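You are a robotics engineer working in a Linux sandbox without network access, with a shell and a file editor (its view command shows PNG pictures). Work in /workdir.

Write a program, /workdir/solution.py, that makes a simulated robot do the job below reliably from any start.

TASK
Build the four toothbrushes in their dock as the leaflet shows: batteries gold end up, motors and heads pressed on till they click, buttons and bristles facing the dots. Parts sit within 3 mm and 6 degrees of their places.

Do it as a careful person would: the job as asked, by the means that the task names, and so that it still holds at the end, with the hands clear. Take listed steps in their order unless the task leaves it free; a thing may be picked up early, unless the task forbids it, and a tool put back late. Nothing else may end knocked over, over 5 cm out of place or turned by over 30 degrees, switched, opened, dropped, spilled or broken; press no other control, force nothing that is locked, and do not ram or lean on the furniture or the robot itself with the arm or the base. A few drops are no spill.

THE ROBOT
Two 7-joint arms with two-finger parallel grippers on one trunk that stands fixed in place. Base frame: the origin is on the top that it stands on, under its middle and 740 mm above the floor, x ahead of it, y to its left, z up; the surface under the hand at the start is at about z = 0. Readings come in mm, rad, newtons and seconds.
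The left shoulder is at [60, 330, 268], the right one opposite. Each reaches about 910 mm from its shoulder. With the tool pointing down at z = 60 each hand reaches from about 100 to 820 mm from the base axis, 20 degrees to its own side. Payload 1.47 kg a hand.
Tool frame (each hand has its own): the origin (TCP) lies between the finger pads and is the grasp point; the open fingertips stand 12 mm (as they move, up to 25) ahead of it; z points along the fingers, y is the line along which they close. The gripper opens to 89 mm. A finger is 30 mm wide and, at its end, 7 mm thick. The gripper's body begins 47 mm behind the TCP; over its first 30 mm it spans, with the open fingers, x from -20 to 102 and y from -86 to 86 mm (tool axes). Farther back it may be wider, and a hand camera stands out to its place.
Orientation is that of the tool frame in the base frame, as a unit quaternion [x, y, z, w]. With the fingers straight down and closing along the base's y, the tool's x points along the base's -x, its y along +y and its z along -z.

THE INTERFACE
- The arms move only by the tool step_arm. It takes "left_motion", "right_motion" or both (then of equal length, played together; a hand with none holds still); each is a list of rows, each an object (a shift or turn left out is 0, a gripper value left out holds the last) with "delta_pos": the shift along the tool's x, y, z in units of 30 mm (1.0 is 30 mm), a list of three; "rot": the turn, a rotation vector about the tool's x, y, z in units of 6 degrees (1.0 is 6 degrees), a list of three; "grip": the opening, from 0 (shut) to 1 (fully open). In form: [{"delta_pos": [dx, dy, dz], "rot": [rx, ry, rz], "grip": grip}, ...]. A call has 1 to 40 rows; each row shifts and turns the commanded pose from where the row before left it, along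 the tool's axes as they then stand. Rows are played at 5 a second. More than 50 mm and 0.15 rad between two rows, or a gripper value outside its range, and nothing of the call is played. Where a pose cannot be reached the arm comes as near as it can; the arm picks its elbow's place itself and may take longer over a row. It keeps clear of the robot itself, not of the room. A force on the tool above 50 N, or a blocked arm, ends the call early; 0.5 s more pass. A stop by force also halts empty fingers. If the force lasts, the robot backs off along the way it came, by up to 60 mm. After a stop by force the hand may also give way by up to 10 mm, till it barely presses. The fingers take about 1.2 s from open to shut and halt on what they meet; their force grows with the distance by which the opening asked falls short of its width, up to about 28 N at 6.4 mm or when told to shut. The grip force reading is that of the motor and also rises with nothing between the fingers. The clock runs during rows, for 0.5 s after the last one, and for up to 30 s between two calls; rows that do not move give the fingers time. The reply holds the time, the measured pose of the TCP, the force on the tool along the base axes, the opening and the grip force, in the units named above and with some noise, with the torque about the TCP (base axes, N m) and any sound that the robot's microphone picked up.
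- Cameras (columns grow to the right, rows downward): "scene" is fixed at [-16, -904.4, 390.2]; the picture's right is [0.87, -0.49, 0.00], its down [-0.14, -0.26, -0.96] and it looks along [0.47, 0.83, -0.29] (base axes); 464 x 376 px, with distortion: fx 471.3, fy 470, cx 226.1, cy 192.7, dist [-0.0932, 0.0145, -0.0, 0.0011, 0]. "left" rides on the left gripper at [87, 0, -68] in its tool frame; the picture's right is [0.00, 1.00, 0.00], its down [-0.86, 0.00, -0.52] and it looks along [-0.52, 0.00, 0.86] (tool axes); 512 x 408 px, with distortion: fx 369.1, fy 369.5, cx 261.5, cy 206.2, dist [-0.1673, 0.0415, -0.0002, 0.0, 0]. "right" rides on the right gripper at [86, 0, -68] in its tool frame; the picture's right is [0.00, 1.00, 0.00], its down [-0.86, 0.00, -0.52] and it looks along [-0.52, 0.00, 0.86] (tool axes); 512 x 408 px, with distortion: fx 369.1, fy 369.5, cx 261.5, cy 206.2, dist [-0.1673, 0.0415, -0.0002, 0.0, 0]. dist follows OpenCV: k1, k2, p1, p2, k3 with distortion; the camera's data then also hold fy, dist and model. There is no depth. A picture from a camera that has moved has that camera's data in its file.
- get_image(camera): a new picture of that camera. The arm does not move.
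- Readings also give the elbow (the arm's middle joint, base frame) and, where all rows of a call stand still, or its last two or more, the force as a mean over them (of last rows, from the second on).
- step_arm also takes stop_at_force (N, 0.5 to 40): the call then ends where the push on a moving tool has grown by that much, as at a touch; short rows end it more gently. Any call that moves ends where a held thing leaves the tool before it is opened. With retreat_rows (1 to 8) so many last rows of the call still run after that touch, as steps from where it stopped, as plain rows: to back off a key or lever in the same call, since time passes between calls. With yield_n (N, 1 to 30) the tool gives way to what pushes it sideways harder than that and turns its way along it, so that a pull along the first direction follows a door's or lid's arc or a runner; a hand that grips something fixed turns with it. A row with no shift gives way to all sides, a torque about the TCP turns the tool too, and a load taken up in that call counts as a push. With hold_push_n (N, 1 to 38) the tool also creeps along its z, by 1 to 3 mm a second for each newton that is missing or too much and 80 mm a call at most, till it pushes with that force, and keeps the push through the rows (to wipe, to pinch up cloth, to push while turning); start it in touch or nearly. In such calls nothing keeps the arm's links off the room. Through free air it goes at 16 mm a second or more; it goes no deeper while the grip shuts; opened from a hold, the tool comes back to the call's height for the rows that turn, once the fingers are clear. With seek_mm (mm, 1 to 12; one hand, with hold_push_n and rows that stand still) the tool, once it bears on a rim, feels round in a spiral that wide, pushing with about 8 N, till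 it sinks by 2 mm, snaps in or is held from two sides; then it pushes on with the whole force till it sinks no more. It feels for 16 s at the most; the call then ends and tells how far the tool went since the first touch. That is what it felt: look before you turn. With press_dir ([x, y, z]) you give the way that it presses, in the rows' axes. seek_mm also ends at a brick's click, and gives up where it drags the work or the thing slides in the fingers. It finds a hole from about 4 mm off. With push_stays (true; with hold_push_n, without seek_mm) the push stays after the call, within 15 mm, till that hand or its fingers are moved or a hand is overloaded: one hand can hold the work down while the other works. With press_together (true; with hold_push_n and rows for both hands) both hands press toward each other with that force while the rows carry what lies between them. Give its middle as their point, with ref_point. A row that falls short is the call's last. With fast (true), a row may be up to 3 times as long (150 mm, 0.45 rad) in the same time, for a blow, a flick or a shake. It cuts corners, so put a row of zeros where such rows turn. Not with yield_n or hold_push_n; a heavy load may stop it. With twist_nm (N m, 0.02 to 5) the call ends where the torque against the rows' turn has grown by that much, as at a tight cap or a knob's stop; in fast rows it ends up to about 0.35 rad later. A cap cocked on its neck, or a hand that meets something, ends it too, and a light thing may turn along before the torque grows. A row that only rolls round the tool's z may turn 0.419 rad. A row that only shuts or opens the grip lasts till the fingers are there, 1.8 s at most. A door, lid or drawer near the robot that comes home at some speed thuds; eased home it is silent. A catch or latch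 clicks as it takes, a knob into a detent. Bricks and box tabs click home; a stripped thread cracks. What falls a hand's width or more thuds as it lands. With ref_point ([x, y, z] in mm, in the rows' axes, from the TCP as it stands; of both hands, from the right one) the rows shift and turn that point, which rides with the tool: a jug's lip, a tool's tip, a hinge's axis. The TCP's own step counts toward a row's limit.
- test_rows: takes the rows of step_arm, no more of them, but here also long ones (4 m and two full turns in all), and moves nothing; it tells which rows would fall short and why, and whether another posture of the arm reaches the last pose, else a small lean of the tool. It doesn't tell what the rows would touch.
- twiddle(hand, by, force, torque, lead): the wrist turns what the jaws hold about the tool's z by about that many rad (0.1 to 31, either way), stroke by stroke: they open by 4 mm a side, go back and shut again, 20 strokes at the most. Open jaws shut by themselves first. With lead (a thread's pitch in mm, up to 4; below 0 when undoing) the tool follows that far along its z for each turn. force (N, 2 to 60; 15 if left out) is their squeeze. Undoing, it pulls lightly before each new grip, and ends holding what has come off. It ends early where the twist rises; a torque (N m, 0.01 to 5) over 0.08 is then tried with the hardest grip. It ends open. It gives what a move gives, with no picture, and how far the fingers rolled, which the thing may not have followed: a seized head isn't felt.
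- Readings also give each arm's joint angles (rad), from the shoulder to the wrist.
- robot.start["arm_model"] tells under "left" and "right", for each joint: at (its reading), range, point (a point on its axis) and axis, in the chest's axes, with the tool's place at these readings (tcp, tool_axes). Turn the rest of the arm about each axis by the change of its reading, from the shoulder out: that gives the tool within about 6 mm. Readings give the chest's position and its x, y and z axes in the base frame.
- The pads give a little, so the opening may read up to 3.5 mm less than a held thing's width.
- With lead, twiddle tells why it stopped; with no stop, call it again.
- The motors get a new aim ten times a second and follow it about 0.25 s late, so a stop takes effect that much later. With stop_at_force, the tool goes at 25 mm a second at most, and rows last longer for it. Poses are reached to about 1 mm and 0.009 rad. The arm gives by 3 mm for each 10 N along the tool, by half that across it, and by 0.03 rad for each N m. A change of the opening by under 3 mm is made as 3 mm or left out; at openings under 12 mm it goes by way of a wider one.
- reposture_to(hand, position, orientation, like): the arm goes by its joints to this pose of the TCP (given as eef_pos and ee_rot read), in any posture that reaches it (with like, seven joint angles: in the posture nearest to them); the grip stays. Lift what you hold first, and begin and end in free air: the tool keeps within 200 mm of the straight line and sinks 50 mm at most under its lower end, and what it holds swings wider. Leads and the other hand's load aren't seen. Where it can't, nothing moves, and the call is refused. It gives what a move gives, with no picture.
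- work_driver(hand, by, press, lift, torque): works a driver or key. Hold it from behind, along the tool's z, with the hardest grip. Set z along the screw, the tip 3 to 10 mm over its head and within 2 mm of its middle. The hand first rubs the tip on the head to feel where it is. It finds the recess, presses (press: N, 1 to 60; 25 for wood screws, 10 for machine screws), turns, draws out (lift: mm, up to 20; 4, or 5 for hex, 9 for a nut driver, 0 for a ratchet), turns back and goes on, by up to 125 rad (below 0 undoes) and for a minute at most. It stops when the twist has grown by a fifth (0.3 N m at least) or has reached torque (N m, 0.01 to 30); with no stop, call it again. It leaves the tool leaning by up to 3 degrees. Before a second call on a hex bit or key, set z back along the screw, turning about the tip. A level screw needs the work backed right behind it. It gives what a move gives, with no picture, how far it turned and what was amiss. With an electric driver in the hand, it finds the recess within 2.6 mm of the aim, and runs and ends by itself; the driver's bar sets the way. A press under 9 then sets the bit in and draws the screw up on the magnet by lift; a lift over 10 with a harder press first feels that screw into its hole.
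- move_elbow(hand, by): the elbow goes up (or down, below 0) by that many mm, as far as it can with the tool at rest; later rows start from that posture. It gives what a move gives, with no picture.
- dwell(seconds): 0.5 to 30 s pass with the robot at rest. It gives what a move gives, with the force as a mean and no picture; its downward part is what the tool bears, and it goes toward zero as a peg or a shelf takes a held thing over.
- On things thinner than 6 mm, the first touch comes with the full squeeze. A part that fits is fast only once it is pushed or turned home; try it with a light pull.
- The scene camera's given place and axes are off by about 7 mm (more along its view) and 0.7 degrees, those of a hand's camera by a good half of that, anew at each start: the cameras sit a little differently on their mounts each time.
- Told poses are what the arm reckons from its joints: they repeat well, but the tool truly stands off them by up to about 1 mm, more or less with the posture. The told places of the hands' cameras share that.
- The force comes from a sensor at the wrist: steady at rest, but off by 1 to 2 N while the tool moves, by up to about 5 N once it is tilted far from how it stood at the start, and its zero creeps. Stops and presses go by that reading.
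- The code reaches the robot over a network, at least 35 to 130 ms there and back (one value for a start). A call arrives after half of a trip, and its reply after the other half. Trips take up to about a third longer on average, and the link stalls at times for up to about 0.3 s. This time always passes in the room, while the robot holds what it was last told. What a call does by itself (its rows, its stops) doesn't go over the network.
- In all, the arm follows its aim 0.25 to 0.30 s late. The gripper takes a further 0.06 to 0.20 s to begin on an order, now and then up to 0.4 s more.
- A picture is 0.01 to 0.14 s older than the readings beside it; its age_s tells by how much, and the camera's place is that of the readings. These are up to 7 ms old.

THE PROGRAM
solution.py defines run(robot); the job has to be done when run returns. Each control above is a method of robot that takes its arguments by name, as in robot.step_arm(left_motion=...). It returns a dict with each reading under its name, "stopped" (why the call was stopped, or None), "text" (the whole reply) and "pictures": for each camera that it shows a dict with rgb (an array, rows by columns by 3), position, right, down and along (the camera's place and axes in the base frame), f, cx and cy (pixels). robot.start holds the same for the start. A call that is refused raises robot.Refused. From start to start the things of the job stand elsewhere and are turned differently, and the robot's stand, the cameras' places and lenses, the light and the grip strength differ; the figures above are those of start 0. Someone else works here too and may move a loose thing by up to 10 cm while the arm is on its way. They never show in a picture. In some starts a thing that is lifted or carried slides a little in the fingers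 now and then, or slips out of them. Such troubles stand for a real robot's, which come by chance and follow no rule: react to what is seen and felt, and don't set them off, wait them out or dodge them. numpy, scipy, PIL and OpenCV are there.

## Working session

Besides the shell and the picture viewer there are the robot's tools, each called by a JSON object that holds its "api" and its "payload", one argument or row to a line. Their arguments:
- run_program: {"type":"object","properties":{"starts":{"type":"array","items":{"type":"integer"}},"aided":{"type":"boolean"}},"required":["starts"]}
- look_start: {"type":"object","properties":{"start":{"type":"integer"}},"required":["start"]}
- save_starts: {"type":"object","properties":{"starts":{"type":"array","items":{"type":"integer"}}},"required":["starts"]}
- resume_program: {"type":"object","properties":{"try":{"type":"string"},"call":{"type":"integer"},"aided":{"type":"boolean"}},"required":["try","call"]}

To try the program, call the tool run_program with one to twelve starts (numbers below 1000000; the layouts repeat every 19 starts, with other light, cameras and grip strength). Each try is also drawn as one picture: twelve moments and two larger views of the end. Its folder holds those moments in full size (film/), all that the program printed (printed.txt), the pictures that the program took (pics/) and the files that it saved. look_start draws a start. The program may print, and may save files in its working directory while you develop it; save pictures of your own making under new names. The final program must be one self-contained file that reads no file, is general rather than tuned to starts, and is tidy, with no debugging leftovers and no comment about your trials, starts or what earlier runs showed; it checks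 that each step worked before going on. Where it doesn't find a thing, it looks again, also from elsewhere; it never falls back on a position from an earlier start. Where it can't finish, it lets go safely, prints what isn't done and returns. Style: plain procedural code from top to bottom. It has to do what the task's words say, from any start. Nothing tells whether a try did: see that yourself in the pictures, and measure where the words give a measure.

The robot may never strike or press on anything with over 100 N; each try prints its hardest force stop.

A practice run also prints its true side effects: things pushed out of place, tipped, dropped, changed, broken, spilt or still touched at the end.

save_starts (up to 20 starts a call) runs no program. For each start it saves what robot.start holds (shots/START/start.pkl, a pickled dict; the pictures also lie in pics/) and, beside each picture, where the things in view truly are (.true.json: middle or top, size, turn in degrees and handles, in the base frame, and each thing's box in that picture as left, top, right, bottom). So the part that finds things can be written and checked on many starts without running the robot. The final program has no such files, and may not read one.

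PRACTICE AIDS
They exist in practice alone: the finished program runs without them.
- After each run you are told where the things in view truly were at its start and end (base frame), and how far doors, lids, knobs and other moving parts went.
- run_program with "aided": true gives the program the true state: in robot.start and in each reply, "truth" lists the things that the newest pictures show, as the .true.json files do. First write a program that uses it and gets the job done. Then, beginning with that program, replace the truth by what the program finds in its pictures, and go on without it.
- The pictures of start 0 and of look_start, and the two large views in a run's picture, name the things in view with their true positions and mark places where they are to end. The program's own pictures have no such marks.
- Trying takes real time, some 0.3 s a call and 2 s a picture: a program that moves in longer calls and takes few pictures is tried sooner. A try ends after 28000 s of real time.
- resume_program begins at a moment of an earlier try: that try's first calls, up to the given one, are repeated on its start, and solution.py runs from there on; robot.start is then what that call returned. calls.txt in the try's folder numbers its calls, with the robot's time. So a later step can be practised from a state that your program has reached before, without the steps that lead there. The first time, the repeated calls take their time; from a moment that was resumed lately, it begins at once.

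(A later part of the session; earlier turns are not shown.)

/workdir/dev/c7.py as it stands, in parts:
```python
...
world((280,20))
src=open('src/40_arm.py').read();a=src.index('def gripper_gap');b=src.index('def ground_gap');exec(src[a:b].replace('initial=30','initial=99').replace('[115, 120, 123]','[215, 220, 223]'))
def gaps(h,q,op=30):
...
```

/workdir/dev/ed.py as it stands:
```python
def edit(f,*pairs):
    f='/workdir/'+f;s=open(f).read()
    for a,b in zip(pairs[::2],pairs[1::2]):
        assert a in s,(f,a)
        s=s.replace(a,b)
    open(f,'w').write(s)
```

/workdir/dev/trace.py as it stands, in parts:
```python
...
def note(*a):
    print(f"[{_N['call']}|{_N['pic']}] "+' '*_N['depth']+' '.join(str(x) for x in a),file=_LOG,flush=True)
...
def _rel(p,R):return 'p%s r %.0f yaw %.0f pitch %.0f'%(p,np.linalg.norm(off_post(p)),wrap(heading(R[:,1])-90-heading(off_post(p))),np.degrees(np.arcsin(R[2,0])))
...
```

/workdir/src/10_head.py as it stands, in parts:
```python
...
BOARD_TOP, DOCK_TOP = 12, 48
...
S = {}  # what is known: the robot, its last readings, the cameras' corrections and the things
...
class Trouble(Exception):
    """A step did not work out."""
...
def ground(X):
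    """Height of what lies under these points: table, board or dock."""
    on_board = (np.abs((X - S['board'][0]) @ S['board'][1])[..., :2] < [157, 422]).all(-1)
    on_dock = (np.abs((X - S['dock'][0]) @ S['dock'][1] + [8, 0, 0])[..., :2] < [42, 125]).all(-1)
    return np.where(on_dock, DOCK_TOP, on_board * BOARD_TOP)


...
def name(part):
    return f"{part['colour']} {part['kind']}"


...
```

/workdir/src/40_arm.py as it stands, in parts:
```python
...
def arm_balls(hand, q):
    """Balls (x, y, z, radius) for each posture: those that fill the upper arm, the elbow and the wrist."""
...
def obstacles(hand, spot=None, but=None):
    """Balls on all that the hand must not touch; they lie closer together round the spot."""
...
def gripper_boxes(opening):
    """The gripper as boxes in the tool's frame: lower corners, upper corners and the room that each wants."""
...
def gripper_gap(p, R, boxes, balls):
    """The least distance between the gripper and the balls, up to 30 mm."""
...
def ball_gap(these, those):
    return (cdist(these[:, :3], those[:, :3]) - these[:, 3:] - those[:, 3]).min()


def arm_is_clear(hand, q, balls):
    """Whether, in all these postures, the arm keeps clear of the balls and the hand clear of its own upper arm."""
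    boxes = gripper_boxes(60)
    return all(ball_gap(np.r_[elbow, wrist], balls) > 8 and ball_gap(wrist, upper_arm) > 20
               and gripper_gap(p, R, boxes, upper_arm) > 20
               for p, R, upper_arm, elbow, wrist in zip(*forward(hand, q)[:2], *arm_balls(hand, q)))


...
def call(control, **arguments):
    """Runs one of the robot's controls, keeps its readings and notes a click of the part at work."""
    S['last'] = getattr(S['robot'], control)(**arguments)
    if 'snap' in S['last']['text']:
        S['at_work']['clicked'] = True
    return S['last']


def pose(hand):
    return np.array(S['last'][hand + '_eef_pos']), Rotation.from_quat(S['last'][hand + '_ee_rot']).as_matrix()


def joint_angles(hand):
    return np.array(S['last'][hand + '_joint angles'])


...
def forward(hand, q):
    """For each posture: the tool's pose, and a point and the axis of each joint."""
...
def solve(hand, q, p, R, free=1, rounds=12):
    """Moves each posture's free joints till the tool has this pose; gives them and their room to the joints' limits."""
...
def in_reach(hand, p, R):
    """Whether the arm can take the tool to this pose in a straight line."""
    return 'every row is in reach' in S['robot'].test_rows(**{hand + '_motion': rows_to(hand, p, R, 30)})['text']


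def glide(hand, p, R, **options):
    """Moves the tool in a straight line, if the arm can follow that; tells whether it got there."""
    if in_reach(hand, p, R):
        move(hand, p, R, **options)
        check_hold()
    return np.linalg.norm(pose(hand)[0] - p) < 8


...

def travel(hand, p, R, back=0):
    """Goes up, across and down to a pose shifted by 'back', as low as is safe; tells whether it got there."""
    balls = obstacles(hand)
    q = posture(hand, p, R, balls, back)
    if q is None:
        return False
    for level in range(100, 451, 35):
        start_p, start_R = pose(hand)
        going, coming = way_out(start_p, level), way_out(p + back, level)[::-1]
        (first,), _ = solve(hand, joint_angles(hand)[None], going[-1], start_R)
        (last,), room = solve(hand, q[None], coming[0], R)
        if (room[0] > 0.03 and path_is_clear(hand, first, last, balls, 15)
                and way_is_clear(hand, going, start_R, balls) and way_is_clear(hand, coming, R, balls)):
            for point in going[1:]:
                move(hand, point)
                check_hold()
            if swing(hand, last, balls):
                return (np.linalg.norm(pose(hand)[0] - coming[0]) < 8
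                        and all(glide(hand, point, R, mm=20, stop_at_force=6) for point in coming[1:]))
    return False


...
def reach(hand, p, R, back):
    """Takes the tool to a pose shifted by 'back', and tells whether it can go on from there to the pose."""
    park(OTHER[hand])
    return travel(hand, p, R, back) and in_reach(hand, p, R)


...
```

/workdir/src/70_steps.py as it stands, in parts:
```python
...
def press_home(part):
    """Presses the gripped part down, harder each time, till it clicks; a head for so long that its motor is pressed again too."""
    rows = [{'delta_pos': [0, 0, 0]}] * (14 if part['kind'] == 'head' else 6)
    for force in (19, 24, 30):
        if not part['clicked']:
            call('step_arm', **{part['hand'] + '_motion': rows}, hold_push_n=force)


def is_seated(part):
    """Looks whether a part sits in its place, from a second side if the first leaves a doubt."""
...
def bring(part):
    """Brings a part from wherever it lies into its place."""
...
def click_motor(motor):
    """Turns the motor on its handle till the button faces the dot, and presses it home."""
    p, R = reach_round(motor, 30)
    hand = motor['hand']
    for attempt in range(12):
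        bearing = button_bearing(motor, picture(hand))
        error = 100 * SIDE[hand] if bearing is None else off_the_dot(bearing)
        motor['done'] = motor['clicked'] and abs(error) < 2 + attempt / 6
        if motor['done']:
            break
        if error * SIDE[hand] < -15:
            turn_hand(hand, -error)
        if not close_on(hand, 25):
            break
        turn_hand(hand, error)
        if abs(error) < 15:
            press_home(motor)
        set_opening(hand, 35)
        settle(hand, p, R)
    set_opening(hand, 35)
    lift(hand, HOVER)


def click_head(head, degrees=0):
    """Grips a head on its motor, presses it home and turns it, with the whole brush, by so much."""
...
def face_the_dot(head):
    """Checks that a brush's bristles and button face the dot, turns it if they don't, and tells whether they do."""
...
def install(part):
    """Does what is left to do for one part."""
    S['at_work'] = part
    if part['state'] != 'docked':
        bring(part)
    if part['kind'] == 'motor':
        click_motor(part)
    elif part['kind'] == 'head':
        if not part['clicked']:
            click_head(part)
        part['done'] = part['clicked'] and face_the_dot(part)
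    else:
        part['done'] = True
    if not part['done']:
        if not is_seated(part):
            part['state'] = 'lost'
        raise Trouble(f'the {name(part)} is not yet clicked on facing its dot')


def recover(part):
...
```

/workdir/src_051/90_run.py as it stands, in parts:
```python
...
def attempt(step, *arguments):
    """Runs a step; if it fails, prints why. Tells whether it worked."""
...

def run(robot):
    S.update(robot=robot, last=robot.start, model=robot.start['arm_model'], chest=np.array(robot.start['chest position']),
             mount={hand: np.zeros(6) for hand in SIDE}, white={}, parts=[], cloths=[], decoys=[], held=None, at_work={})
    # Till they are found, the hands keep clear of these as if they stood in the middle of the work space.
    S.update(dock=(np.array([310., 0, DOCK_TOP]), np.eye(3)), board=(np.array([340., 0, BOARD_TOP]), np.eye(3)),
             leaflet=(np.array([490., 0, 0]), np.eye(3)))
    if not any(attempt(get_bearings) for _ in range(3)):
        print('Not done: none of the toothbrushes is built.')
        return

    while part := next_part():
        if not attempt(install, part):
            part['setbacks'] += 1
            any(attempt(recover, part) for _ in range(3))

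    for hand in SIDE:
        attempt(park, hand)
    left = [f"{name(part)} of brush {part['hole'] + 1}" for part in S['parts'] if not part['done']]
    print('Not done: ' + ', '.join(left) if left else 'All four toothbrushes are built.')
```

```bash
cd /workdir && cp -r src src_062pre && cat > /tmp/e1.py <<'E'
exec(open('dev/ed.py').read())
edit('src/40_arm.py',
'''def arm_is_clear(hand, q, balls):
    """Whether, in all these postures, the arm keeps clear of the balls and the hand clear of its own upper arm."""
    boxes = gripper_boxes(60)
    return all(ball_gap(np.r_[elbow, wrist], balls) > 8 and ball_gap(wrist, upper_arm) > 20
               and gripper_gap(p, R, boxes, upper_arm) > 20
               for p, R, upper_arm, elbow, wrist in zip(*forward(hand, q)[:2], *arm_balls(hand, q)))
''',
'''def forearm_is_clear(hand, q, balls, room):
    """Whether elbow and wrist have this room in all these postures; they give what stands in the dock a wider berth."""
    balls = balls + np.outer(ground(balls[:, :3]) == DOCK_TOP, [0, 0, 0, 12])
    return all(ball_gap(np.r_[elbow, wrist], balls) > room for _, elbow, wrist in zip(*arm_balls(hand, q)))


def arm_is_clear(hand, q, balls):
    """Whether, in all these postures, the arm keeps clear of the balls and the hand clear of its own upper arm."""
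    boxes = gripper_boxes(60)
    return forearm_is_clear(hand, q, balls, 8) and all(
        ball_gap(wrist, upper_arm) > 20 and gripper_gap(p, R, boxes, upper_arm) > 20
        for p, R, upper_arm, _, wrist in zip(*forward(hand, q)[:2], *arm_balls(hand, q)))
''',
'''    """Runs one of the robot's controls, keeps its readings and notes a click of the part at work."""
    S['last'] = getattr(S['robot'], control)(**arguments)
    if 'snap' in S['last']['text']:
        S['at_work']['clicked'] = True
''',
'''    """Runs one of the robot's controls, keeps its readings, and notes the sounds of a joint that clicks or comes undone."""
    S['last'] = getattr(S['robot'], control)(**arguments)
    if 'snap' in S['last']['text']:
        S['at_work']['clicked'] = True
    if 'pop' in S['last']['text']:
        S['popped'] = True
''',
'''def travel(hand, p, R, back=0):
''',
'''def arm_can_follow(hand, p, R, balls):
    """Whether the arm, from the posture that it has now, passes all things while the tool goes straight to this pose."""
    q, _ = solve(hand, np.tile(joint_angles(hand), (3, 1)), np.linspace(pose(hand)[0], p, 4)[1:], R)
    return forearm_is_clear(hand, q, balls[balls[:, 3] == 0], 4)


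def come_in(hand, way, R, balls):
    """Follows a way from its first point on, in short legs that are each checked first; tells whether it got to the end."""
    legs = [p for one, two in zip(way, way[1:]) for p in np.linspace(one, two, int(np.linalg.norm(two - one) / 100) + 2)[1:]]
    return np.linalg.norm(pose(hand)[0] - way[0]) < 8 and all(
        arm_can_follow(hand, p, R, balls) and glide(hand, p, R, mm=20, stop_at_force=6) for p in legs)


def travel(hand, p, R, back=0):
''',
'''                return (np.linalg.norm(pose(hand)[0] - coming[0]) < 8
                        and all(glide(hand, point, R, mm=20, stop_at_force=6) for point in coming[1:]))
''',
'''                return come_in(hand, coming, R, balls)
''',
'''    return travel(hand, p, R, back) and in_reach(hand, p, R)
''',
'''    return travel(hand, p, R, back) and in_reach(hand, p, R) and arm_can_follow(hand, p, R, obstacles(hand))
''')
edit('src/70_steps.py',
'''    """Presses the gripped part down, harder each time, till it clicks; a head for so long that its motor is pressed again too."""
    rows = [{'delta_pos': [0, 0, 0]}] * (14 if part['kind'] == 'head' else 6)
    for force in (19, 24, 30):
        if not part['clicked']:
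            call('step_arm', **{part['hand'] + '_motion': rows}, hold_push_n=force)
''',
'''    """Presses the gripped part down, harder each time, till it clicks; a head for so long that its motor is pressed again too."""
    rows = [{'delta_pos': [0, 0, 0]}] * (14 if part['kind'] == 'head' else 6)
    for force in (19, 24, 30):
        call('step_arm', **{part['hand'] + '_motion': rows}, hold_push_n=force)
        if part['clicked']:
            break
''',
'''        if abs(error) < 15:
            press_home(motor)
''',
'''        if abs(error) < 15 and not motor['clicked']:
            press_home(motor)
''',
'''    """Does what is left to do for one part."""
    S['at_work'] = part
    if part['state'] != 'docked':
        bring(part)
    if part['kind'] == 'motor':
        click_motor(part)
    elif part['kind'] == 'head':
        if not part['clicked']:
            click_head(part)
        part['done'] = part['clicked'] and face_the_dot(part)
    else:
        part['done'] = True
    if not part['done']:
        if not is_seated(part):
            part['state'] = 'lost'
        raise Trouble(f'the {name(part)} is not yet clicked on facing its dot')
''',
'''    """Does what is left to do for one part."""
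    S['at_work'], was_docked = part, part['state'] == 'docked'
    if not was_docked:
        bring(part)
    elif not is_seated(part):
        part.update(state='lost', clicked=False)
        raise Trouble(f'the {name(part)} is no longer in its place')
    if part['kind'] == 'motor':
        click_motor(part)
    elif part['kind'] == 'head':
        if was_docked or not part['clicked']:
            click_head(part)
        part['done'] = part['clicked'] and face_the_dot(part)
    else:
        part['done'] = True
    if not part['done']:
        raise Trouble(f'the {name(part)} is not yet clicked on facing its dot')
''')
edit('src/90_run.py',
'''def run(robot):
''',
'''def doubt_the_joints():
    """After a pop it is not known which joint came undone, so the top one of each brush is due again."""
    joints = {part['hole']: part for part in S['parts'] if part['state'] == 'docked' and part['kind'] in ('motor', 'head')}
    for part in joints.values():
        part['done'] = False


def run(robot):
''',
'''            any(attempt(recover, part) for _ in range(3))
''',
'''            any(attempt(recover, part) for _ in range(3))
        if S.pop('popped', False):
            doubt_the_joints()
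''')
E
python3 /tmp/e1.py && cat dev/faults.py && grep -n "def fit_seated" -A32 src/30_find.py
```

```text
# ---- development: drops parts near the dock on purpose
_carry=carry_to_place
_F={}
def carry_to_place(part):
    if not _F:
        _F['rng']=np.random.default_rng(int(abs(S['robot'].start['left_eef_pos'][0])*1000))
        _F['todo']={(k,int(h)) for k,n in _DROPS for h in _F['rng'].permutation(4)[:n]}
    v=_carry(part);key=(part['kind'],part['hole'])
    if key in _F['todo']:
        _F['todo'].remove(key);h=part['hand'];r=_F['rng']
        move(h,pose(h)[0]+[r.uniform(-50,70),r.uniform(-30,30)+30*SIDE[h],25])
        note('FAULT drop',name(part),pose(h)[0]);set_opening(h,part['grasp']['width']+12);call('dwell',seconds=0.5);close_on(h,0);check_hold()
    return v
_DROPS=[('handle',1),('battery',1),('motor',1),('ring',2),('head',2)]
_pick=pick
_G={}
def pick(part,*a):
    if not _G:
        _G['rng']=np.random.default_rng(int(abs(S['robot'].start['right_eef_pos'][0])*1000))
        _G['todo']={(k,int(h)) for k,n in _DROPS2 for h in _G['rng'].permutation(4)[:n]}
    d=_pick(part,*a);key=(part['kind'],part['hole'])
    if key in _G['todo']:
        _G['todo'].remove(key);h=part['hand'];r=_G['rng']
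        up=r.uniform(0,70);lift(h,up)
        if up>40 and np.linalg.norm(off_post(pose(h)[0]))>200:move(h,pose(h)[0]+[r.uniform(-30,10),-r.uniform(0,60)*SIDE[h],0],stop_at_force=4)
        note('FAULT early drop',name(part),pose(h)[0]);set_opening(h,part['grasp']['width']+12);call('dwell',seconds=0.5);close_on(h,0);check_hold()
    return d
_DROPS2=[('handle',1),('battery',1),('motor',1),('ring',1),('head',2)]
_DROPS=[('battery',1),('motor',1),('ring',1),('head',2)]
_wrap('shift_out',True)
394:def fit_seated(part, view):
395-    """Fits a part to a picture of its place, and tells whether it sits there."""
396-    place = PLACES[part['kind']]
397-    p, R = place_of(part, place.seat), S['dock'][1] @ about_z(180)
398-    hidden = max(place.shoulder - place.seat, 0)
399-    bands = [band._replace(low=max(band.low, hidden), ends=(False, band.ends[1]))
400-             for band in SHAPES[part['kind']] if band.high > hidden]
401-    mask = open_to_view(view, in_front(part))
402-    found, _, agreed = fit_edges(bands, p, R, [view], [mask], np.eye(3), (0.6, 0.6, 3, 0, 0, 0), (8, 4, 2))
403-    part.update(p=found * [1, 1, 0] + place.seat * UP, R=R)
404-    paint = painted(part, p[None], R[None], view, hidden)[0]
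405-    if part['kind'] == 'battery':  # its side mirrors the handle, so its top tells the colour better
406-        paint = sample(paint_map(view, 'gold'), project(view, found + BODY['battery'] * UP + 5 * circle(12))).mean()
407-    return found[2] < place.seat + 3.5 and agreed > 0.33 and paint > (0.45 if part['kind'] in ('handle', 'motor') else 0.15)
408-
409-
410-def button_bearing(motor, view):
411-    """The heading of a standing motor's button, or None if the picture does not show it."""
412-    body = [Band(5, 37, 12.5, ends=NEITHER), Band(37, 43, 12.5, ends=NEITHER), Band(56, 74, 1.7)]
413-    p, _, _ = fit_edges(body, motor['p'], np.eye(3), [view], [open_to_view(view, fingers=False)], np.eye(3), (1, 1, 0.3, 0, 0, 0))
414-    bearings = heading(view['p'] - p) + np.arange(-60, 60.1, 0.5)
415-    X = grid([14.2], np.linspace(-4.2, 4.2, 22), [BUTTON]).reshape(-1, 3) @ about_z(bearings).transpose(0, 2, 1) + p
416-    before_body = np.clip(12.3 - np.abs(np.cross(unit((X - view['p']) * [1, 1, 0]), X - p)[..., 2]), 0, 1)
417-    below, here, above = (sample(view['lab'], project(view, X + z * UP)) for z in (-10, 0, 10))
418-    contrast = np.minimum(np.linalg.norm(here - below, axis=2), np.linalg.norm(here - above, axis=2))
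419-    score = (np.clip(contrast / 10 - 0.7, 0, 1) * before_body).sum(1) / (before_body.sum(1) + 3)
420-    if score.max() < 0.5:
421-        return None
422-    return np.average(bearings, weights=np.maximum(score - 0.6 * score.max(), 0))
423-
424-
```

```bash
cd /workdir && cat > dev/fakepop.py <<'E'


# ---- development: pretends a pop after the second ring and after the last head
_install=install
_P=set()
def install(part):
    _install(part)
    n=sum(q['done'] for q in S['parts'])
    if n in(14,20) and n not in _P:
        _P.add(n);S['popped']=True;note('FAKE POP',n)
_acf=arm_can_follow
def arm_can_follow(h,p,R,b):
    r=_acf(h,p,R,b)
    if not r:note('NOFOLLOW',h,_rel(p,R),joint_angles(h))
    return r
E
cat src/*.py dev/trace.py dev/fakepop.py > solution.py && python3 -m py_compile solution.py && echo ok
```

```text
ok
```

{"api": "run_program", "payload": {
  "starts": [246,35,123,227],
  "aided": true
}}

```text
start 246: the program ran to its end; ended at 2752 s after 2000 calls; force stops 0; side effects: none; picture: runs/062_start246/film.png
truly, at the start (base frame, mm): blue brush handle middle [297.0, 353.0, 51.0], turned -24.0 degrees; toothbrush battery middle [247.0, 216.0, 37.0], turned -32.0 degrees; yellow name ring middle [259.0, -390.0, 17.0], turned -118.0 degrees; pink brush handle middle [377.0, 44.0, 51.0], turned -73.0 degrees; toothbrush battery middle [128.0, 207.0, 7.0], turned -89.0 degrees; green name ring middle [81.0, -256.0, 5.0], turned 146.0 degrees; orange brush handle middle [388.0, 492.0, 12.0], turned 176.0 degrees; toothbrush battery middle [126.0, 257.0, 7.0], turned 88.0 degrees; purple name ring middle [258.0, -222.0, 17.0], turned -94.0 degrees; teal brush handle middle [409.0, 250.0, 51.0], turned 104.0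 degrees; toothbrush battery middle [267.0, 396.0, 37.0], turned -90.0 degrees; red name ring middle [42.0, -121.0, 5.0], turned -88.0 degrees; blue brush motor middle [495.0, -213.0, 13.0], turned 15.0 degrees; blue brush head middle [310.0, -294.0, 50.0], turned -90.0 degrees; pink brush motor middle [456.0, -360.0, 24.0], turned 168.0 degrees; pink brush head middle [310.0, -170.0, 50.0], turned -90.0 degrees
truly, at the end (base frame, mm): blue brush handle middle [281.0, 111.0, 59.0], turned -25.0 degrees; yellow name ring middle [280.0, 110.0, 149.0], turned -134.0 degrees; pink brush handle middle [281.0, 51.0, 59.0], turned -74.0 degrees; toothbrush battery middle [280.0, -68.0, 87.0], turned 12.0 degrees; green name ring middle [281.0, 51.0, 149.0], turned -62.0 degrees; orange brush handle middle [281.0, -9.0, 59.0], turned 95.0 degrees; purple name ring middle [281.0, -10.0, 149.0], turned -88.0 degrees; teal brush handle middle [281.0, -69.0, 59.0], turned 102.0 degrees; toothbrush battery middle [281.0, -10.0, 87.0], turned -89.0 degrees; red name ring middle [281.0, -69.0, 149.0], turned 91.0 degrees; blue brush motor middle [281.0, 111.0, 135.0], turned -90.0 degrees; blue brush head middle [278.0, 110.0, 192.0], turned -89.0 degrees; pink brush motor middle [281.0, 51.0, 135.0], turned -89.0 degrees; pink brush head middle [278.0, 51.0, 192.0], turned -89.0 degrees; orange brush motor middle [281.0, -9.0, 135.0], turned -87.0 degrees; orange brush head middle [278.0, -9.0, 192.0], turned -89.0 degrees
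Setback: the gold battery is not where it was
Setback: there is no way to grip the green ring
Setback: there is no way to grip the green ring
Setback: there is no way to grip the green ring
All four toothbrushes are built.

start 35: the program ran to its end; ended at 2293 s after 1719 calls; force stops 0; side effects: none; picture: runs/062_start35/film.png
truly, at the start (base frame, mm): blue brush handle middle [326.0, 177.0, 51.0], turned 64.0 degrees; toothbrush battery middle [182.0, 203.0, 25.0], turned 157.0 degrees; yellow name ring middle [197.0, -308.0, 10.0], turned -76.0 degrees; pink brush handle middle [494.0, 103.0, 51.0], turned -154.0 degrees; toothbrush battery middle [225.0, 241.0, 37.0], turned -67.0 degrees; green name ring middle [264.0, -388.0, 17.0], turned -112.0 degrees; orange brush handle middle [509.0, 411.0, 51.0], turned -175.0 degrees; toothbrush battery middle [274.0, 219.0, 37.0], turned -150.0 degrees; purple name ring middle [85.0, -139.0, 5.0], turned 114.0 degrees; teal brush handle middle [381.0, 365.0, 51.0], turned 71.0 degrees; toothbrush battery middle [317.0, 396.0, 37.0], turned -90.0 degrees; red name ring middle [245.0, -196.0, 17.0], turned -126.0 degrees; blue brush motor middle [534.0, -236.0, 12.0], turned -4.0 degrees; blue brush head middle [360.0, -294.0, 50.0], turned -90.0 degrees; pink brush motor middle [453.0, -304.0, 25.0], turned -112.0 degrees; pink brush head middle [360.0, -170.0, 50.0], turned -90.0 degrees
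truly, at the end (base frame, mm): blue brush handle middle [331.0, 111.0, 59.0], turned 65.0 degrees; yellow name ring middle [331.0, 110.0, 149.0], turned -180.0 degrees; pink brush handle middle [331.0, 51.0, 59.0], turned -151.0 degrees; green name ring middle [330.0, 50.0, 149.0], turned -110.0 degrees; orange brush handle middle [331.0, -9.0, 59.0], turned -179.0 degrees; purple name ring middle [331.0, -10.0, 149.0], turned 114.0 degrees; teal brush handle middle [331.0, -69.0, 59.0], turned 71.0 degrees; red name ring middle [331.0, -70.0, 149.0], turned -126.0 degrees; blue brush motor middle [331.0, 111.0, 135.0], turned -90.0 degrees; blue brush head middle [328.0, 110.0, 192.0], turned -89.0 degrees; pink brush motor middle [331.0, 51.0, 135.0], turned -89.0 degrees; pink brush head middle [328.0, 50.0, 192.0], turned -90.0 degrees; orange brush motor middle [331.0, -9.0, 135.0], turned -89.0 degrees; orange brush head middle [328.0, -10.0, 192.0], turned -90.0 degrees; teal brush motor middle [331.0, -69.0, 135.0], turned -89.0 degrees; teal brush head middle [328.0, -69.0, 192.0], turned -89.0 degrees
Setback: the gold battery is not where it was
Setback: the blue motor is not where it was
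All four toothbrushes are built.

start 123: the program ran to its end; ended at 2274 s after 1699 calls; force stops 0; side effects: none; picture: runs/062_start123/film.png
truly, at the start (base frame, mm): blue brush handle middle [392.0, 198.0, 51.0], turned 116.0 degrees; toothbrush battery middle [264.0, 187.0, 37.0], turned 174.0 degrees; yellow name ring middle [308.0, -410.0, 17.0], turned 44.0 degrees; pink brush handle middle [400.0, 99.0, 51.0], turned 39.0 degrees; toothbrush battery middle [317.0, 222.0, 37.0], turned -90.0 degrees; green name ring middle [212.0, -362.0, 17.0], turned 129.0 degrees; orange brush handle middle [343.0, 369.0, 51.0], turned -33.0 degrees; toothbrush battery middle [227.0, 172.0, 37.0], turned -150.0 degrees; purple name ring middle [227.0, -201.0, 17.0], turned -55.0 degrees; teal brush handle middle [447.0, 441.0, 12.0], turned 4.0 degrees; toothbrush battery middle [264.0, 155.0, 37.0], turned 70.0 degrees; red name ring middle [291.0, -461.0, 5.0], turned 106.0 degrees; blue brush motor middle [482.0, -275.0, 25.0], turned 160.0 degrees; blue brush head middle [360.0, -344.0, 50.0], turned -90.0 degrees; pink brush motor middle [404.0, -485.0, 12.0], turned -84.0 degrees; pink brush head middle [360.0, -220.0, 50.0], turned -90.0 degrees
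truly, at the end (base frame, mm): blue brush handle middle [331.0, 61.0, 59.0], turned 116.0 degrees; toothbrush battery middle [331.0, -119.0, 87.0], turned 169.0 degrees; yellow name ring middle [330.0, 60.0, 149.0], turned 46.0 degrees; pink brush handle middle [331.0, 1.0, 59.0], turned 36.0 degrees; green name ring middle [330.0, 1.0, 149.0], turned 53.0 degrees; orange brush handle middle [331.0, -59.0, 59.0], turned -34.0 degrees; toothbrush battery middle [331.0, -59.0, 87.0], turned -145.0 degrees; purple name ring middle [331.0, -60.0, 149.0], turned -53.0 degrees; teal brush handle middle [331.0, -119.0, 59.0], turned -169.0 degrees; toothbrush battery middle [330.0, 1.0, 87.0], turned 145.0 degrees; red name ring middle [331.0, -120.0, 149.0], turned 20.0 degrees; blue brush motor middle [331.0, 61.0, 135.0], turned -89.0 degrees; blue brush head middle [328.0, 61.0, 192.0], turned -91.0 degrees; pink brush motor middle [330.0, 1.0, 135.0], turned -90.0 degrees; pink brush head middle [328.0, 1.0, 192.0], turned -90.0 degrees; orange brush motor middle [331.0, -59.0, 135.0], turned -90.0 degrees
Setback: the fingers missed the purple ring
All four toothbrushes are built.

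start 227: the program ran to its end; ended at 3065 s after 2157 calls; force stops 0; side effects: none; picture: runs/062_start227/film.png
truly, at the start (base frame, mm): blue brush handle middle [297.0, 353.0, 51.0], turned -24.0 degrees; toothbrush battery middle [247.0, 216.0, 37.0], turned -32.0 degrees; yellow name ring middle [259.0, -390.0, 17.0], turned -118.0 degrees; pink brush handle middle [377.0, 44.0, 51.0], turned -73.0 degrees; toothbrush battery middle [128.0, 206.0, 7.0], turned -89.0 degrees; green name ring middle [81.0, -256.0, 5.0], turned 146.0 degrees; orange brush handle middle [388.0, 492.0, 12.0], turned 176.0 degrees; toothbrush battery middle [126.0, 257.0, 7.0], turned 88.0 degrees; purple name ring middle [258.0, -222.0, 17.0], turned -94.0 degrees; teal brush handle middle [409.0, 250.0, 51.0], turned 104.0 degrees; toothbrush battery middle [267.0, 396.0, 37.0], turned -90.0 degrees; red name ring middle [42.0, -121.0, 5.0], turned -88.0 degrees; blue brush motor middle [495.0, -213.0, 13.0], turned 15.0 degrees; blue brush head middle [310.0, -294.0, 50.0], turned -90.0 degrees; pink brush motor middle [456.0, -361.0, 24.0], turned 168.0 degrees; pink brush head middle [310.0, -170.0, 50.0], turned -90.0 degrees
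truly, at the end (base frame, mm): blue brush handle middle [280.0, 111.0, 59.0], turned -29.0 degrees; toothbrush battery middle [280.0, -69.0, 87.0], turned -30.0 degrees; pink brush handle middle [280.0, 50.0, 59.0], turned -72.0 degrees; toothbrush battery middle [281.0, -10.0, 87.0], turned 21.0 degrees; orange brush handle middle [280.0, -9.0, 59.0], turned 80.0 degrees; purple name ring middle [281.0, -10.0, 149.0], turned -92.0 degrees; teal brush handle middle [280.0, -69.0, 59.0], turned 104.0 degrees; toothbrush battery middle [280.0, 50.0, 87.0], turned -88.0 degrees; blue brush motor middle [280.0, 111.0, 135.0], turned -91.0 degrees; blue brush head middle [278.0, 111.0, 192.0], turned -89.0 degrees; pink brush motor middle [280.0, 50.0, 135.0], turned -90.0 degrees; pink brush head middle [278.0, 50.0, 192.0], turned -90.0 degrees; orange brush motor middle [280.0, -9.0, 135.0], turned -90.0 degrees; orange brush head middle [278.0, -10.0, 192.0], turned -89.0 degrees; teal brush motor middle [280.0, -69.0, 135.0], turned -90.0 degrees; teal brush head middle [278.0, -70.0, 192.0], turned -89.0 degrees
Setback: the gold battery is not where it was
Setback: there is no way to grip the green ring
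Setback: the fingers missed the green ring
Setback: there is no way to grip the green ring
All four toothbrushes are built.
```

```bash
cd /workdir && export OMP_NUM_THREADS=1 OPENBLAS_NUM_THREADS=1 && for r in runs/062_*; do echo == $r; grep -E "NOFOLLOW|FAKE|END|CRASH|pop|SHORT" $r/log.txt | cut -c1-170 | head -20; grep "press_home .* head" $r/log.txt | cut -c1-150; done; python3 dev/knocks.py '062*'
```

```text
== runs/062_start123
[640|95]     SHORT r p[330.3  59.1 152.9] r 383 yaw 45 pitch -0 by [ -2.3  -2.1 -11.8] [ 1.   0.1 -0.   2.2  0.   0.9 -2.2] t: 923.8 left_eef_pos: [369.6, 639.3, 379.4] l
[719|102]     SHORT r p[312.9  -0.5 144.4] r 415 yaw -52 pitch -60 by [0.3 0.7 2.5] [ 1.3 -0.1  0.1  2.6 -1.4  1.  -0.7] t: 1015.2 left_eef_pos: [369.5, 639.3, 379.5] lef
[721|102]     SHORT r p[313.2   0.2 191.9] r 416 yaw 53 pitch -60 by [-0.3 -0.1 -2.5] [ 1.3 -0.2  0.1  2.6 -1.4  1.  -0.8] t: 1018.6 left_eef_pos: [369.6, 639.3, 379.4] l
[766|107]     SHORT r p[330.   -1.1 152.9] r 426 yaw -50 pitch 0 by [ -2.5  -2.3 -10.9] [ 0.8 -0.   0.1  2.3  0.   0.8 -2.3] t: 1073.1 left_eef_pos: [369.5, 639.3, 379.4]
[899|120]     SHORT r p[330.2 -60.7 152.9] r 381 yaw -45 pitch 1 by [ -3.1  -2.9 -11.2] [ 0.7 -0.2  0.1  2.5  0.   0.8 -2.4] t: 1239.9 left_eef_pos: [369.6, 639.3, 379.4]
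[989|132]     SHORT r p[ 330.4 -119.8  152.9] r 342 yaw -38 pitch 0 by [ -2.6  -1.8 -10.8] [ 0.7 -0.3 -0.   2.6 -0.   0.8 -2.5] t: 1360.5 left_eef_pos: [369.5, 639.3, 379
[1109|144]     SHORT r p[522.8 -18.9 503.8] r 558 yaw -160 pitch 74 by [ 0.3  1.  -2.6] [ 1.7 -0.6 -0.8  2.1  1.5 -0.1 -2.1] t: 1524.3 left_eef_pos: [369.5, 639.4, 379.4]
[1111|144]     SHORT r p[502.   13.1 529.6] r 544 yaw -83 pitch 64 by [ 0.9 -1.4  2.6] [ 1.6 -0.5 -0.7  2.1  1.3  0.  -2.1] t: 1525.5 left_eef_pos: [369.5, 639.3, 379.4] 
[1136|147] FAKE POP 14
[1414|182]     SHORT r p[332.8  63.4 258.6] r 381 yaw 45 pitch -0 by [ -2.1  -2.4 -12.7] [ 0.7  0.   0.3  2.  -0.   1.2 -2.2] t: 1911.7 left_eef_pos: [369.5, 639.3, 379.4
[1467|191]     SHORT r p[332.7   2.8 257.8] r 426 yaw 51 pitch 0 by [ -2.6  -2.1 -13.6] [ 0.9 -0.2  0.   2.2  0.   1.1 -2.3] t: 1983.9 left_eef_pos: [369.5, 639.2, 379.4]
[1522|200]     SHORT r p[333.2 -56.3 257.2] r 387 yaw -45 pitch -0 by [ -2.5  -1.4 -12.2] [ 0.8 -0.3  0.   2.3  0.   1.1 -2.4] t: 2063.4 left_eef_pos: [369.5, 639.2, 379.
[1571|209]     SHORT r p[ 332.3 -117.6  258.2] r 345 yaw -38 pitch -0 by [ -2.7  -1.9 -11.9] [ 0.7 -0.5 -0.   2.4 -0.   1.2 -2.5] t: 2127.2 left_eef_pos: [369.5, 639.2, 3
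[1582|212] FAKE POP 20
[1600|213]     SHORT r p[332.2  63.1 276.6] r 381 yaw 45 pitch -0 by [ -2.1  -2.5 -13.5] [ 1.1 -0.  -0.2  1.9 -0.   1.2 -2.2] t: 2161.6 left_eef_pos: [369.5, 639.2, 379.4
[1630|216]     SHORT r p[332.1   2.6 277.2] r 426 yaw 50 pitch -0 by [ -2.5  -2.5 -12.9] [ 0.9 -0.2  0.   2.1  0.   1.2 -2.3] t: 2196.8 left_eef_pos: [369.5, 639.2, 379.4
[1657|219]     SHORT r p[332.2 -57.7 276.5] r 385 yaw -44 pitch 0 by [ -2.1  -2.  -11.6] [ 0.8 -0.3  0.   2.3  0.   1.2 -2.4] t: 2229.2 left_eef_pos: [369.5, 639.2, 379.4
[1683|222]     SHORT r p[ 333.2 -117.7  277.1] r 346 yaw -38 pitch -0 by [ -2.2  -1.7 -12. ] [ 0.7 -0.5 -0.   2.4 -0.   1.2 -2.5] t: 2261.0 left_eef_pos: [369.5, 639.2, 3
[1693|224] END real 1429 cpu 168 sim 2274
[1412|182]  press_home blue head -> None True [332.8  63.4 213.6] [-0.5, -1.7, 19.0]
[1465|191]  press_home pink head -> None True [332.7   2.8 212.8] [-1.3, -1.1, 19.3]
[1520|200]  press_home orange head -> None True [333.2 -56.3 212.2] [-1.9, -1.4, 18.9]
[1569|209]  press_home teal head -> None True [ 332.3 -117.6  213.2] [-1.2, -1.0, 18.7]
[1597|213]   press_home blue head -> None True [332.1  63.3 226.8] [-1.5, -1.8, 19.6]
[1627|216]   press_home pink head -> None True [332.3   2.8 226.8] [-2.1, -1.3, 18.3]
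[1654|219]   press_home orange head -> None True [332.4 -57.5 226.5] [-1.5, -1.4, 18.8]
[1680|222]   press_home teal head -> None True [ 333.3 -117.5  226.6] [-1.8, -1.1, 19.5]
== runs/062_start227
[927|122]     SHORT r p[278.  110.9 152.9] r 309 yaw 45 pitch 0 by [ -1.6  -1.4 -12.3] [ 1.1  0.2  0.   2.1 -0.   0.9 -2. ] t: 1314.6 left_eef_pos: [370.7, 638.9, 379.4] 
[1036|135]     SHORT r p[278.3  50.9 152.9] r 354 yaw 52 pitch 0 by [ -1.1  -1.9 -10.3] [ 0.8  0.   0.2  2.3  0.   0.8 -2.1] t: 1453.5 left_eef_pos: [370.7, 638.9, 379.4]
[1179|153]     SHORT r p[278.6  -8.6 152.9] r 389 yaw -55 pitch -0 by [-2.2 -1.4 -9.9] [ 0.9 -0.2  0.1  2.5  0.   0.8 -2.2] t: 1668.8 left_eef_pos: [370.8, 638.7, 379.5] 
[1344|173]     SHORT r p[278.7 -68.8 152.9] r 341 yaw -50 pitch 0 by [ -2.5  -2.  -10.3] [ 0.9 -0.3  0.   2.6  0.   0.8 -2.3] t: 1907.1 left_eef_pos: [370.9, 638.6, 379.5
[1583|201] FAKE POP 14
[1877|234]     SHORT r p[279.6 114.9 256.9] r 307 yaw 45 pitch 0 by [ -1.5  -2.6 -12.6] [ 1.   0.1  0.1  1.9 -0.   1.2 -2. ] t: 2719.5 left_eef_pos: [370.7, 638.8, 379.3]
[1927|243]     SHORT r p[281.4  55.1 257.2] r 353 yaw 51 pitch -0 by [ -2.2  -2.9 -13.1] [ 1.  -0.1  0.   2.1  0.   1.1 -2.1] t: 2784.0 left_eef_pos: [370.7, 638.8, 379.3
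[1981|252]     SHORT r p[280.6  -5.7 258.3] r 392 yaw -55 pitch -0 by [ -2.3  -3.4 -12.1] [ 0.9 -0.3  0.   2.3  0.   1.1 -2.2] t: 2855.8 left_eef_pos: [370.6, 639.0, 379.
[2029|261]     SHORT r p[281.7 -65.8 256.5] r 345 yaw -50 pitch -0 by [ -2.4  -2.3 -11.1] [ 0.9 -0.4  0.   2.4  0.   1.2 -2.3] t: 2917.5 left_eef_pos: [370.6, 639.2, 379.
[2040|264] FAKE POP 20
[2062|265]     SHORT r p[279.8 113.3 277.1] r 309 yaw 45 pitch 0 by [ -1.2  -2.5 -13.6] [ 1.2  0.1 -0.   1.9  0.   1.2 -2. ] t: 2955.8 left_eef_pos: [370.6, 639.2, 379.1]
[2091|268]     SHORT r p[280.4  54.1 276.5] r 353 yaw 52 pitch -0 by [ -1.8  -3.  -12.4] [ 1.  -0.1  0.   2.1 -0.   1.2 -2.1] t: 2989.0 left_eef_pos: [370.6, 639.2, 379.1
[2117|271]     SHORT r p[281.2  -5.6 276.9] r 393 yaw -55 pitch -0 by [ -2.1  -2.4 -12.1] [ 1.  -0.3  0.   2.2 -0.   1.2 -2.2] t: 3019.7 left_eef_pos: [370.6, 639.2, 379.
[2146|274]     SHORT r p[281.8 -65.9 276.7] r 345 yaw -50 pitch 0 by [ -3.   -2.8 -11.5] [ 0.9 -0.5 -0.   2.4  0.   1.2 -2.3] t: 3052.8 left_eef_pos: [370.6, 639.2, 379.1
[2156|276] END real 1908 cpu 317 sim 3065
[1875|234]  press_home blue head -> None True [279.6 114.9 211.9] [-1.1, -1.6, 19.1]
[1925|243]  press_home pink head -> None True [281.4  55.1 212.2] [-1.5, -1.4, 18.2]
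[1979|252]  press_home orange head -> None True [280.6  -5.7 213.3] [-1.5, -1.8, 19.4]
[2027|261]  press_home teal head -> None True [281.7 -65.8 211.5] [-1.1, -1.5, 18.9]
[2059|265]   press_home blue head -> None True [279.8 113.9 226.8] [-1.3, -1.2, 18.6]
[2088|268]   press_home pink head -> None True [280.5  54.2 226.6] [-1.6, -1.2, 19.8]
[2114|271]   press_home orange head -> None True [281.4  -5.3 226.4] [-1.8, -1.2, 19.0]
[2143|274]   press_home teal head -> None True [281.8 -65.8 226.6] [-1.2, -1.5, 18.0]
== runs/062_start246
[745|105]     SHORT r p[ 593.4 -156.5  352.5] r 561 yaw 113 pitch 4 by [-0.9  0.1 -2.3] [ 0.5 -0.2 -0.1  2.2  1.7  0.1 -0.3] t: 1035.1 left_eef_pos: [370.9, 639.2, 379.9]
[840|114]     SHORT r p[281.5 108.6 152.9] r 313 yaw 45 pitch 0 by [ -1.5  -3.  -12.5] [ 1.   0.2  0.1  2.1 -0.   0.9 -2. ] t: 1152.9 left_eef_pos: [370.8, 639.2, 379.9] 
[944|127]     SHORT r p[281.2  48.9 152.9] r 358 yaw 52 pitch -0 by [ -2.3  -2.8 -11.5] [ 0.8  0.   0.2  2.3 -0.   0.8 -2.1] t: 1281.1 left_eef_pos: [370.7, 639.3, 379.9]
[1093|146]     SHORT r p[281.4 -11.1 152.9] r 388 yaw -55 pitch 0 by [ -2.6  -2.6 -11.4] [ 0.9 -0.2  0.   2.5  0.   0.8 -2.2] t: 1494.4 left_eef_pos: [370.5, 639.6, 380.2
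[1222|163]     SHORT r p[281.4 -71.4 152.9] r 340 yaw -49 pitch 0 by [ -2.1  -2.1 -10. ] [ 0.9 -0.3  0.   2.6  0.   0.8 -2.3] t: 1684.1 left_eef_pos: [370.5, 639.6, 380.2
[1425|190] FAKE POP 14
[1719|223]     SHORT r p[283.7 111.4 258.3] r 313 yaw 45 pitch 0 by [ -2.2  -3.1 -12.4] [ 1.   0.1  0.1  1.9 -0.   1.2 -2. ] t: 2422.0 left_eef_pos: [370.2, 639.7, 380.2]
[1776|232]     SHORT r p[282.7  52.4 258. ] r 356 yaw 52 pitch -0 by [ -0.8  -2.  -12.3] [ 1.  -0.1  0.   2.1  0.   1.1 -2.1] t: 2492.7 left_eef_pos: [370.2, 639.7, 380.2
[1828|241]     SHORT r p[283.1  -7.2 258. ] r 392 yaw -55 pitch -0 by [ -1.8  -2.9 -12.2] [ 0.9 -0.3  0.   2.3  0.   1.1 -2.2] t: 2558.2 left_eef_pos: [370.2, 639.9, 380.
[1876|250]     SHORT r p[283.5 -68.5 257.7] r 344 yaw -49 pitch -0 by [ -2.1  -2.1 -10.8] [ 0.9 -0.5  0.   2.4  0.   1.2 -2.3] t: 2616.6 left_eef_pos: [370.1, 639.9, 380.
[1887|253] FAKE POP 20
[1906|254]     SHORT r p[282.6 112.3 276.9] r 311 yaw 44 pitch -0 by [ -1.1  -3.1 -14.7] [ 1.1  0.1 -0.   1.9  0.   1.2 -2. ] t: 2649.1 left_eef_pos: [370.1, 640.0, 380.4
[1932|257]     SHORT r p[282.1  51.1 276.3] r 357 yaw 52 pitch 0 by [ -1.1  -1.3 -12.5] [ 1.1 -0.1 -0.   2.1 -0.   1.2 -2.1] t: 2678.1 left_eef_pos: [370.1, 639.9, 380.3]
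[1958|260]     SHORT r p[283.9  -8.1 277.2] r 392 yaw -55 pitch 0 by [ -2.2  -2.4 -12.2] [ 1.  -0.3  0.   2.2  0.   1.2 -2.2] t: 2707.3 left_eef_pos: [370.1, 639.9, 380.3
[1988|263]     SHORT r p[283.7 -68.  275.6] r 345 yaw -50 pitch -0 by [ -2.3  -2.6 -11.2] [ 0.9 -0.5 -0.   2.4  0.   1.2 -2.3] t: 2739.3 left_eef_pos: [370.2, 639.9, 380.
[1998|265] END real 1816 cpu 358 sim 2752
[1717|223]  press_home blue head -> None True [283.7 111.4 213.3] [-0.8, -0.7, 18.9]
[1774|232]  press_home pink head -> None True [282.7  52.4 213. ] [-0.3, -0.9, 18.8]
[1826|241]  press_home orange head -> None True [283.1  -7.2 213. ] [0.2, -0.7, 18.5]
[1874|250]  press_home teal head -> None True [283.5 -68.5 212.7] [0.2, -0.5, 18.5]
[1903|254]   press_home blue head -> None True [282.9 112.6 226.5] [-0.5, -1.1, 20.1]
[1929|257]   press_home pink head -> None True [282.3  51.6 226. ] [-0.1, -0.7, 19.6]
[1955|260]   press_home orange head -> None True [284.2  -7.8 226.8] [0.0, -1.6, 19.3]
[1985|263]   press_home teal head -> None True [283.7 -68.  225.6] [-1.1, -0.5, 18.3]
== runs/062_start35
[692|108]     SHORT l p[329.7 109.5 152.9] r 348 yaw 39 pitch 0 by [ -3.    1.6 -11.2] [ 0.7 -0.3 -0.   2.6 -0.   0.8 -2.5] t: 1006.7 left_eef_pos: [326.7, 111.1, 141.7] 
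[814|124]     SHORT r p[329.4  50.8 152.9] r 388 yaw 46 pitch 0 by [ -2.6  -2.9 -12. ] [ 0.9  0.1  0.1  2.2 -0.   0.9 -2.2] t: 1193.1 left_eef_pos: [370.9, 639.0, 379.9] 
[919|137]     SHORT r p[329.3  -9.5 152.9] r 419 yaw -50 pitch 0 by [ -2.9  -2.3 -11.3] [ 0.7 -0.1  0.2  2.4  0.   0.8 -2.3] t: 1322.0 left_eef_pos: [370.9, 639.0, 379.9]
[1046|150]     SHORT r p[329.3 -69.4 152.9] r 375 yaw -44 pitch 0 by [ -3.7  -1.9 -11.8] [ 0.7 -0.2  0.1  2.5  0.   0.8 -2.4] t: 1466.5 left_eef_pos: [371.0, 638.8, 379.9
[1204|171] FAKE POP 14
[1431|199]     SHORT r p[330.9 112.7 257.7] r 347 yaw 39 pitch -0 by [ -1.8  -3.  -12.5] [ 1.1  0.1 -0.1  1.8  0.   1.2 -2.1] t: 1950.9 left_eef_pos: [370.4, 640.0, 380.0
[1483|208]     SHORT r p[330.9  53.2 256.4] r 387 yaw 46 pitch 0 by [ -1.9  -2.1 -11.7] [ 0.9 -0.   0.1  2.   0.   1.1 -2.2] t: 2016.3 left_eef_pos: [370.3, 640.1, 380.0]
[1537|217]     SHORT r p[331.1  -6.6 257.4] r 422 yaw -50 pitch -0 by [ -1.3  -3.1 -11.7] [ 0.8 -0.2  0.1  2.2  0.   1.1 -2.3] t: 2089.4 left_eef_pos: [370.3, 640.1, 380.
[1593|226]     SHORT r p[332.3 -66.9 257.5] r 379 yaw -44 pitch -0 by [ -2.2  -2.  -11. ] [ 0.8 -0.3  0.   2.3 -0.   1.2 -2.4] t: 2155.9 left_eef_pos: [370.3, 640.0, 379.
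[1604|229] FAKE POP 20
[1626|230]     SHORT r p[331.  113.4 277.4] r 347 yaw 39 pitch -0 by [ -1.8  -2.4 -13.3] [ 1.   0.1 -0.   1.8 -0.   1.2 -2.1] t: 2190.6 left_eef_pos: [370.3, 640.0, 379.9
[1649|233]     SHORT r p[331.8  53.5 276. ] r 388 yaw 46 pitch -0 by [ -2.2  -2.4 -12.8] [ 1.1 -0.  -0.1  2.  -0.   1.2 -2.2] t: 2217.4 left_eef_pos: [370.3, 640.1, 379.9
[1679|236]     SHORT r p[331.3  -6.8 277.1] r 422 yaw -50 pitch 0 by [ -1.8  -2.4 -12.7] [ 0.8 -0.2  0.   2.1  0.   1.2 -2.3] t: 2249.8 left_eef_pos: [370.3, 640.0, 379.9
[1707|239]     SHORT r p[332.2 -67.1 276.2] r 378 yaw -44 pitch -0 by [ -2.3  -2.4 -11.3] [ 0.8 -0.3  0.   2.3 -0.   1.2 -2.4] t: 2281.0 left_eef_pos: [370.3, 640.0, 379.
[1717|241] END real 1457 cpu 208 sim 2293
[1429|199]  press_home blue head -> None True [330.9 112.7 212.7] [1.1, -0.7, 19.5]
[1481|208]  press_home pink head -> None True [330.9  53.2 211.4] [0.7, -0.2, 18.5]
[1535|217]  press_home orange head -> None True [331.1  -6.6 212.4] [0.0, -0.1, 19.6]
[1591|226]  press_home teal head -> None True [332.3 -66.9 212.5] [0.6, -0.5, 18.3]
[1623|230]   press_home blue head -> None True [331.1 113.5 227.3] [0.7, -0.2, 18.2]
[1646|233]   press_home pink head -> None True [332.   53.5 226.6] [0.2, -0.9, 19.8]
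[1676|236]   press_home orange head -> None True [331.6  -6.5 226.7] [0.3, -0.9, 19.1]
[1704|239]   press_home teal head -> None True [332.1 -67.3 226.3] [0.7, -0.9, 18.3]
062_start123 224 
062_start227 276 117-118 b d1 y4 (b motor0)
062_start246 265 
062_start35 241 
```

View /workdir/runs/062_start246/film.png

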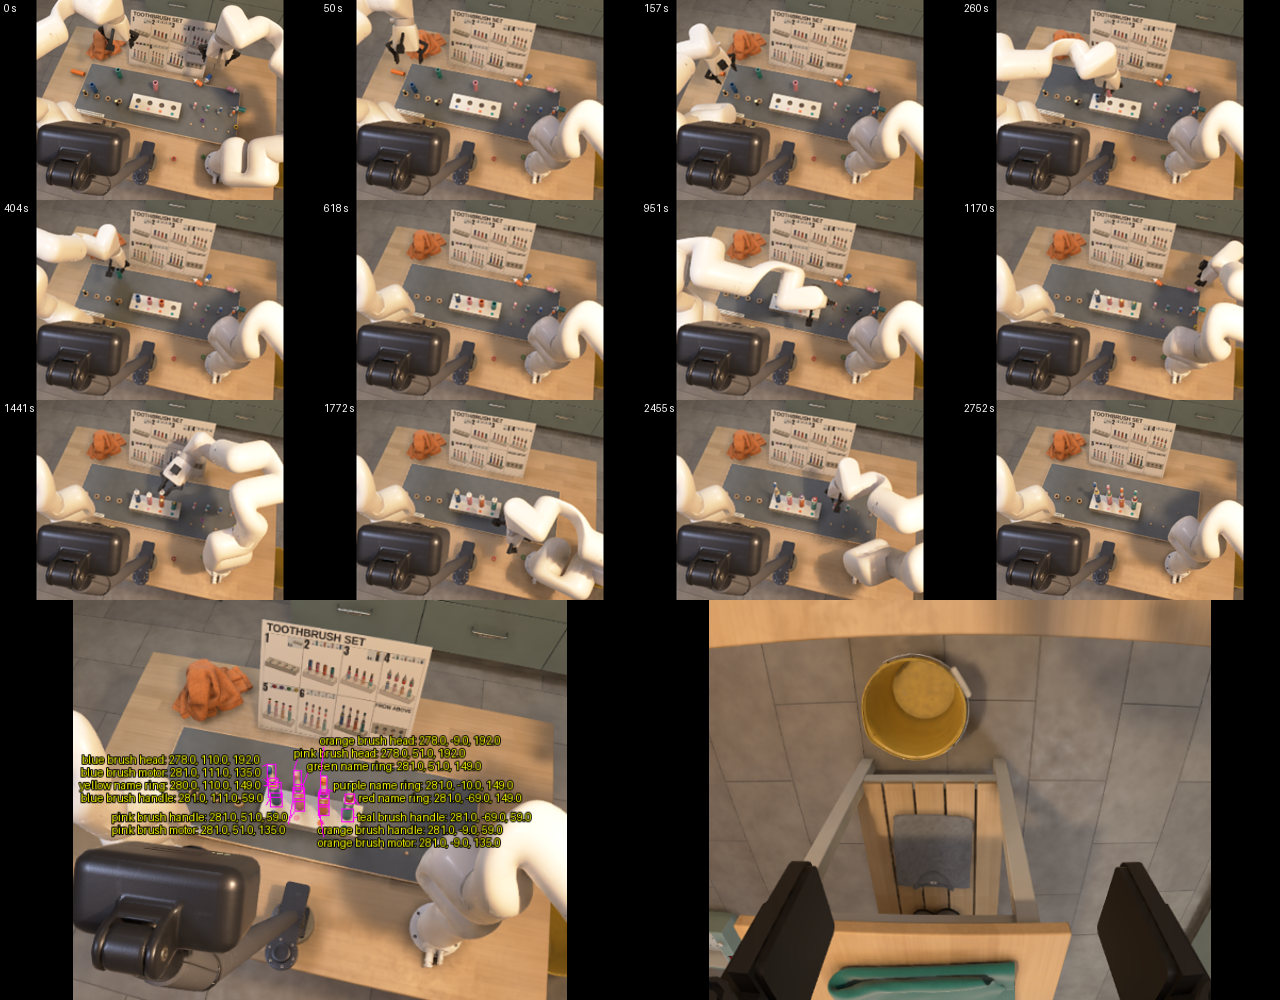

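```bash
cd /workdir && cat src/*.py > solution.py && python3 -m py_compile solution.py && cp solution.py final_063.py && rm -rf src_063 && cp -r src src_063 && python3 - <<'E'
import ast,re,collections
s=open('solution.py').read();t=ast.parse(s)
defs=[n.name for n in t.body if isinstance(n,(ast.FunctionDef,ast.ClassDef))]
for n in t.body:
    if isinstance(n,ast.Assign):
        for x in ast.walk(n.targets[0]):
            if isinstance(x,ast.Name):defs.append(x.id)
    if isinstance(n,(ast.Import,ast.ImportFrom)):defs+=[a.asname or a.name for a in n.names]
use=collections.Counter(x.id for x in ast.walk(t) if isinstance(x,ast.Name) and isinstance(x.ctx,ast.Load))
print('unused',[d for d in defs if not use[d] and d!='run'])
for f in t.body:
    if isinstance(f,ast.FunctionDef):
        st={x.id for x in ast.walk(f) if isinstance(x,ast.Name) and isinstance(x.ctx,ast.Store)}|{a.arg for a in f.args.args}
        ld={x.id for x in ast.walk(f) if isinstance(x,ast.Name) and isinstance(x.ctx,ast.Load)}
        if st-ld-{'_'}:print(f.name,st-ld-{'_'})
print(len(s.splitlines()),max(map(len,s.splitlines())))
print(re.findall(r".*(?:truth|note\b|open\(|pickle|trial|debug|TODO|earlier run).*",s))
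E
grep -n "note" solution.py | head
```

```text
unused []
1927 134
[]
928:    """Runs one of the robot's controls, keeps its readings, and notes the sounds of a joint that clicks or comes undone."""
1571:    """Opens the fingers a little, notes where the part is left, and lifts the hand clear of it."""
```

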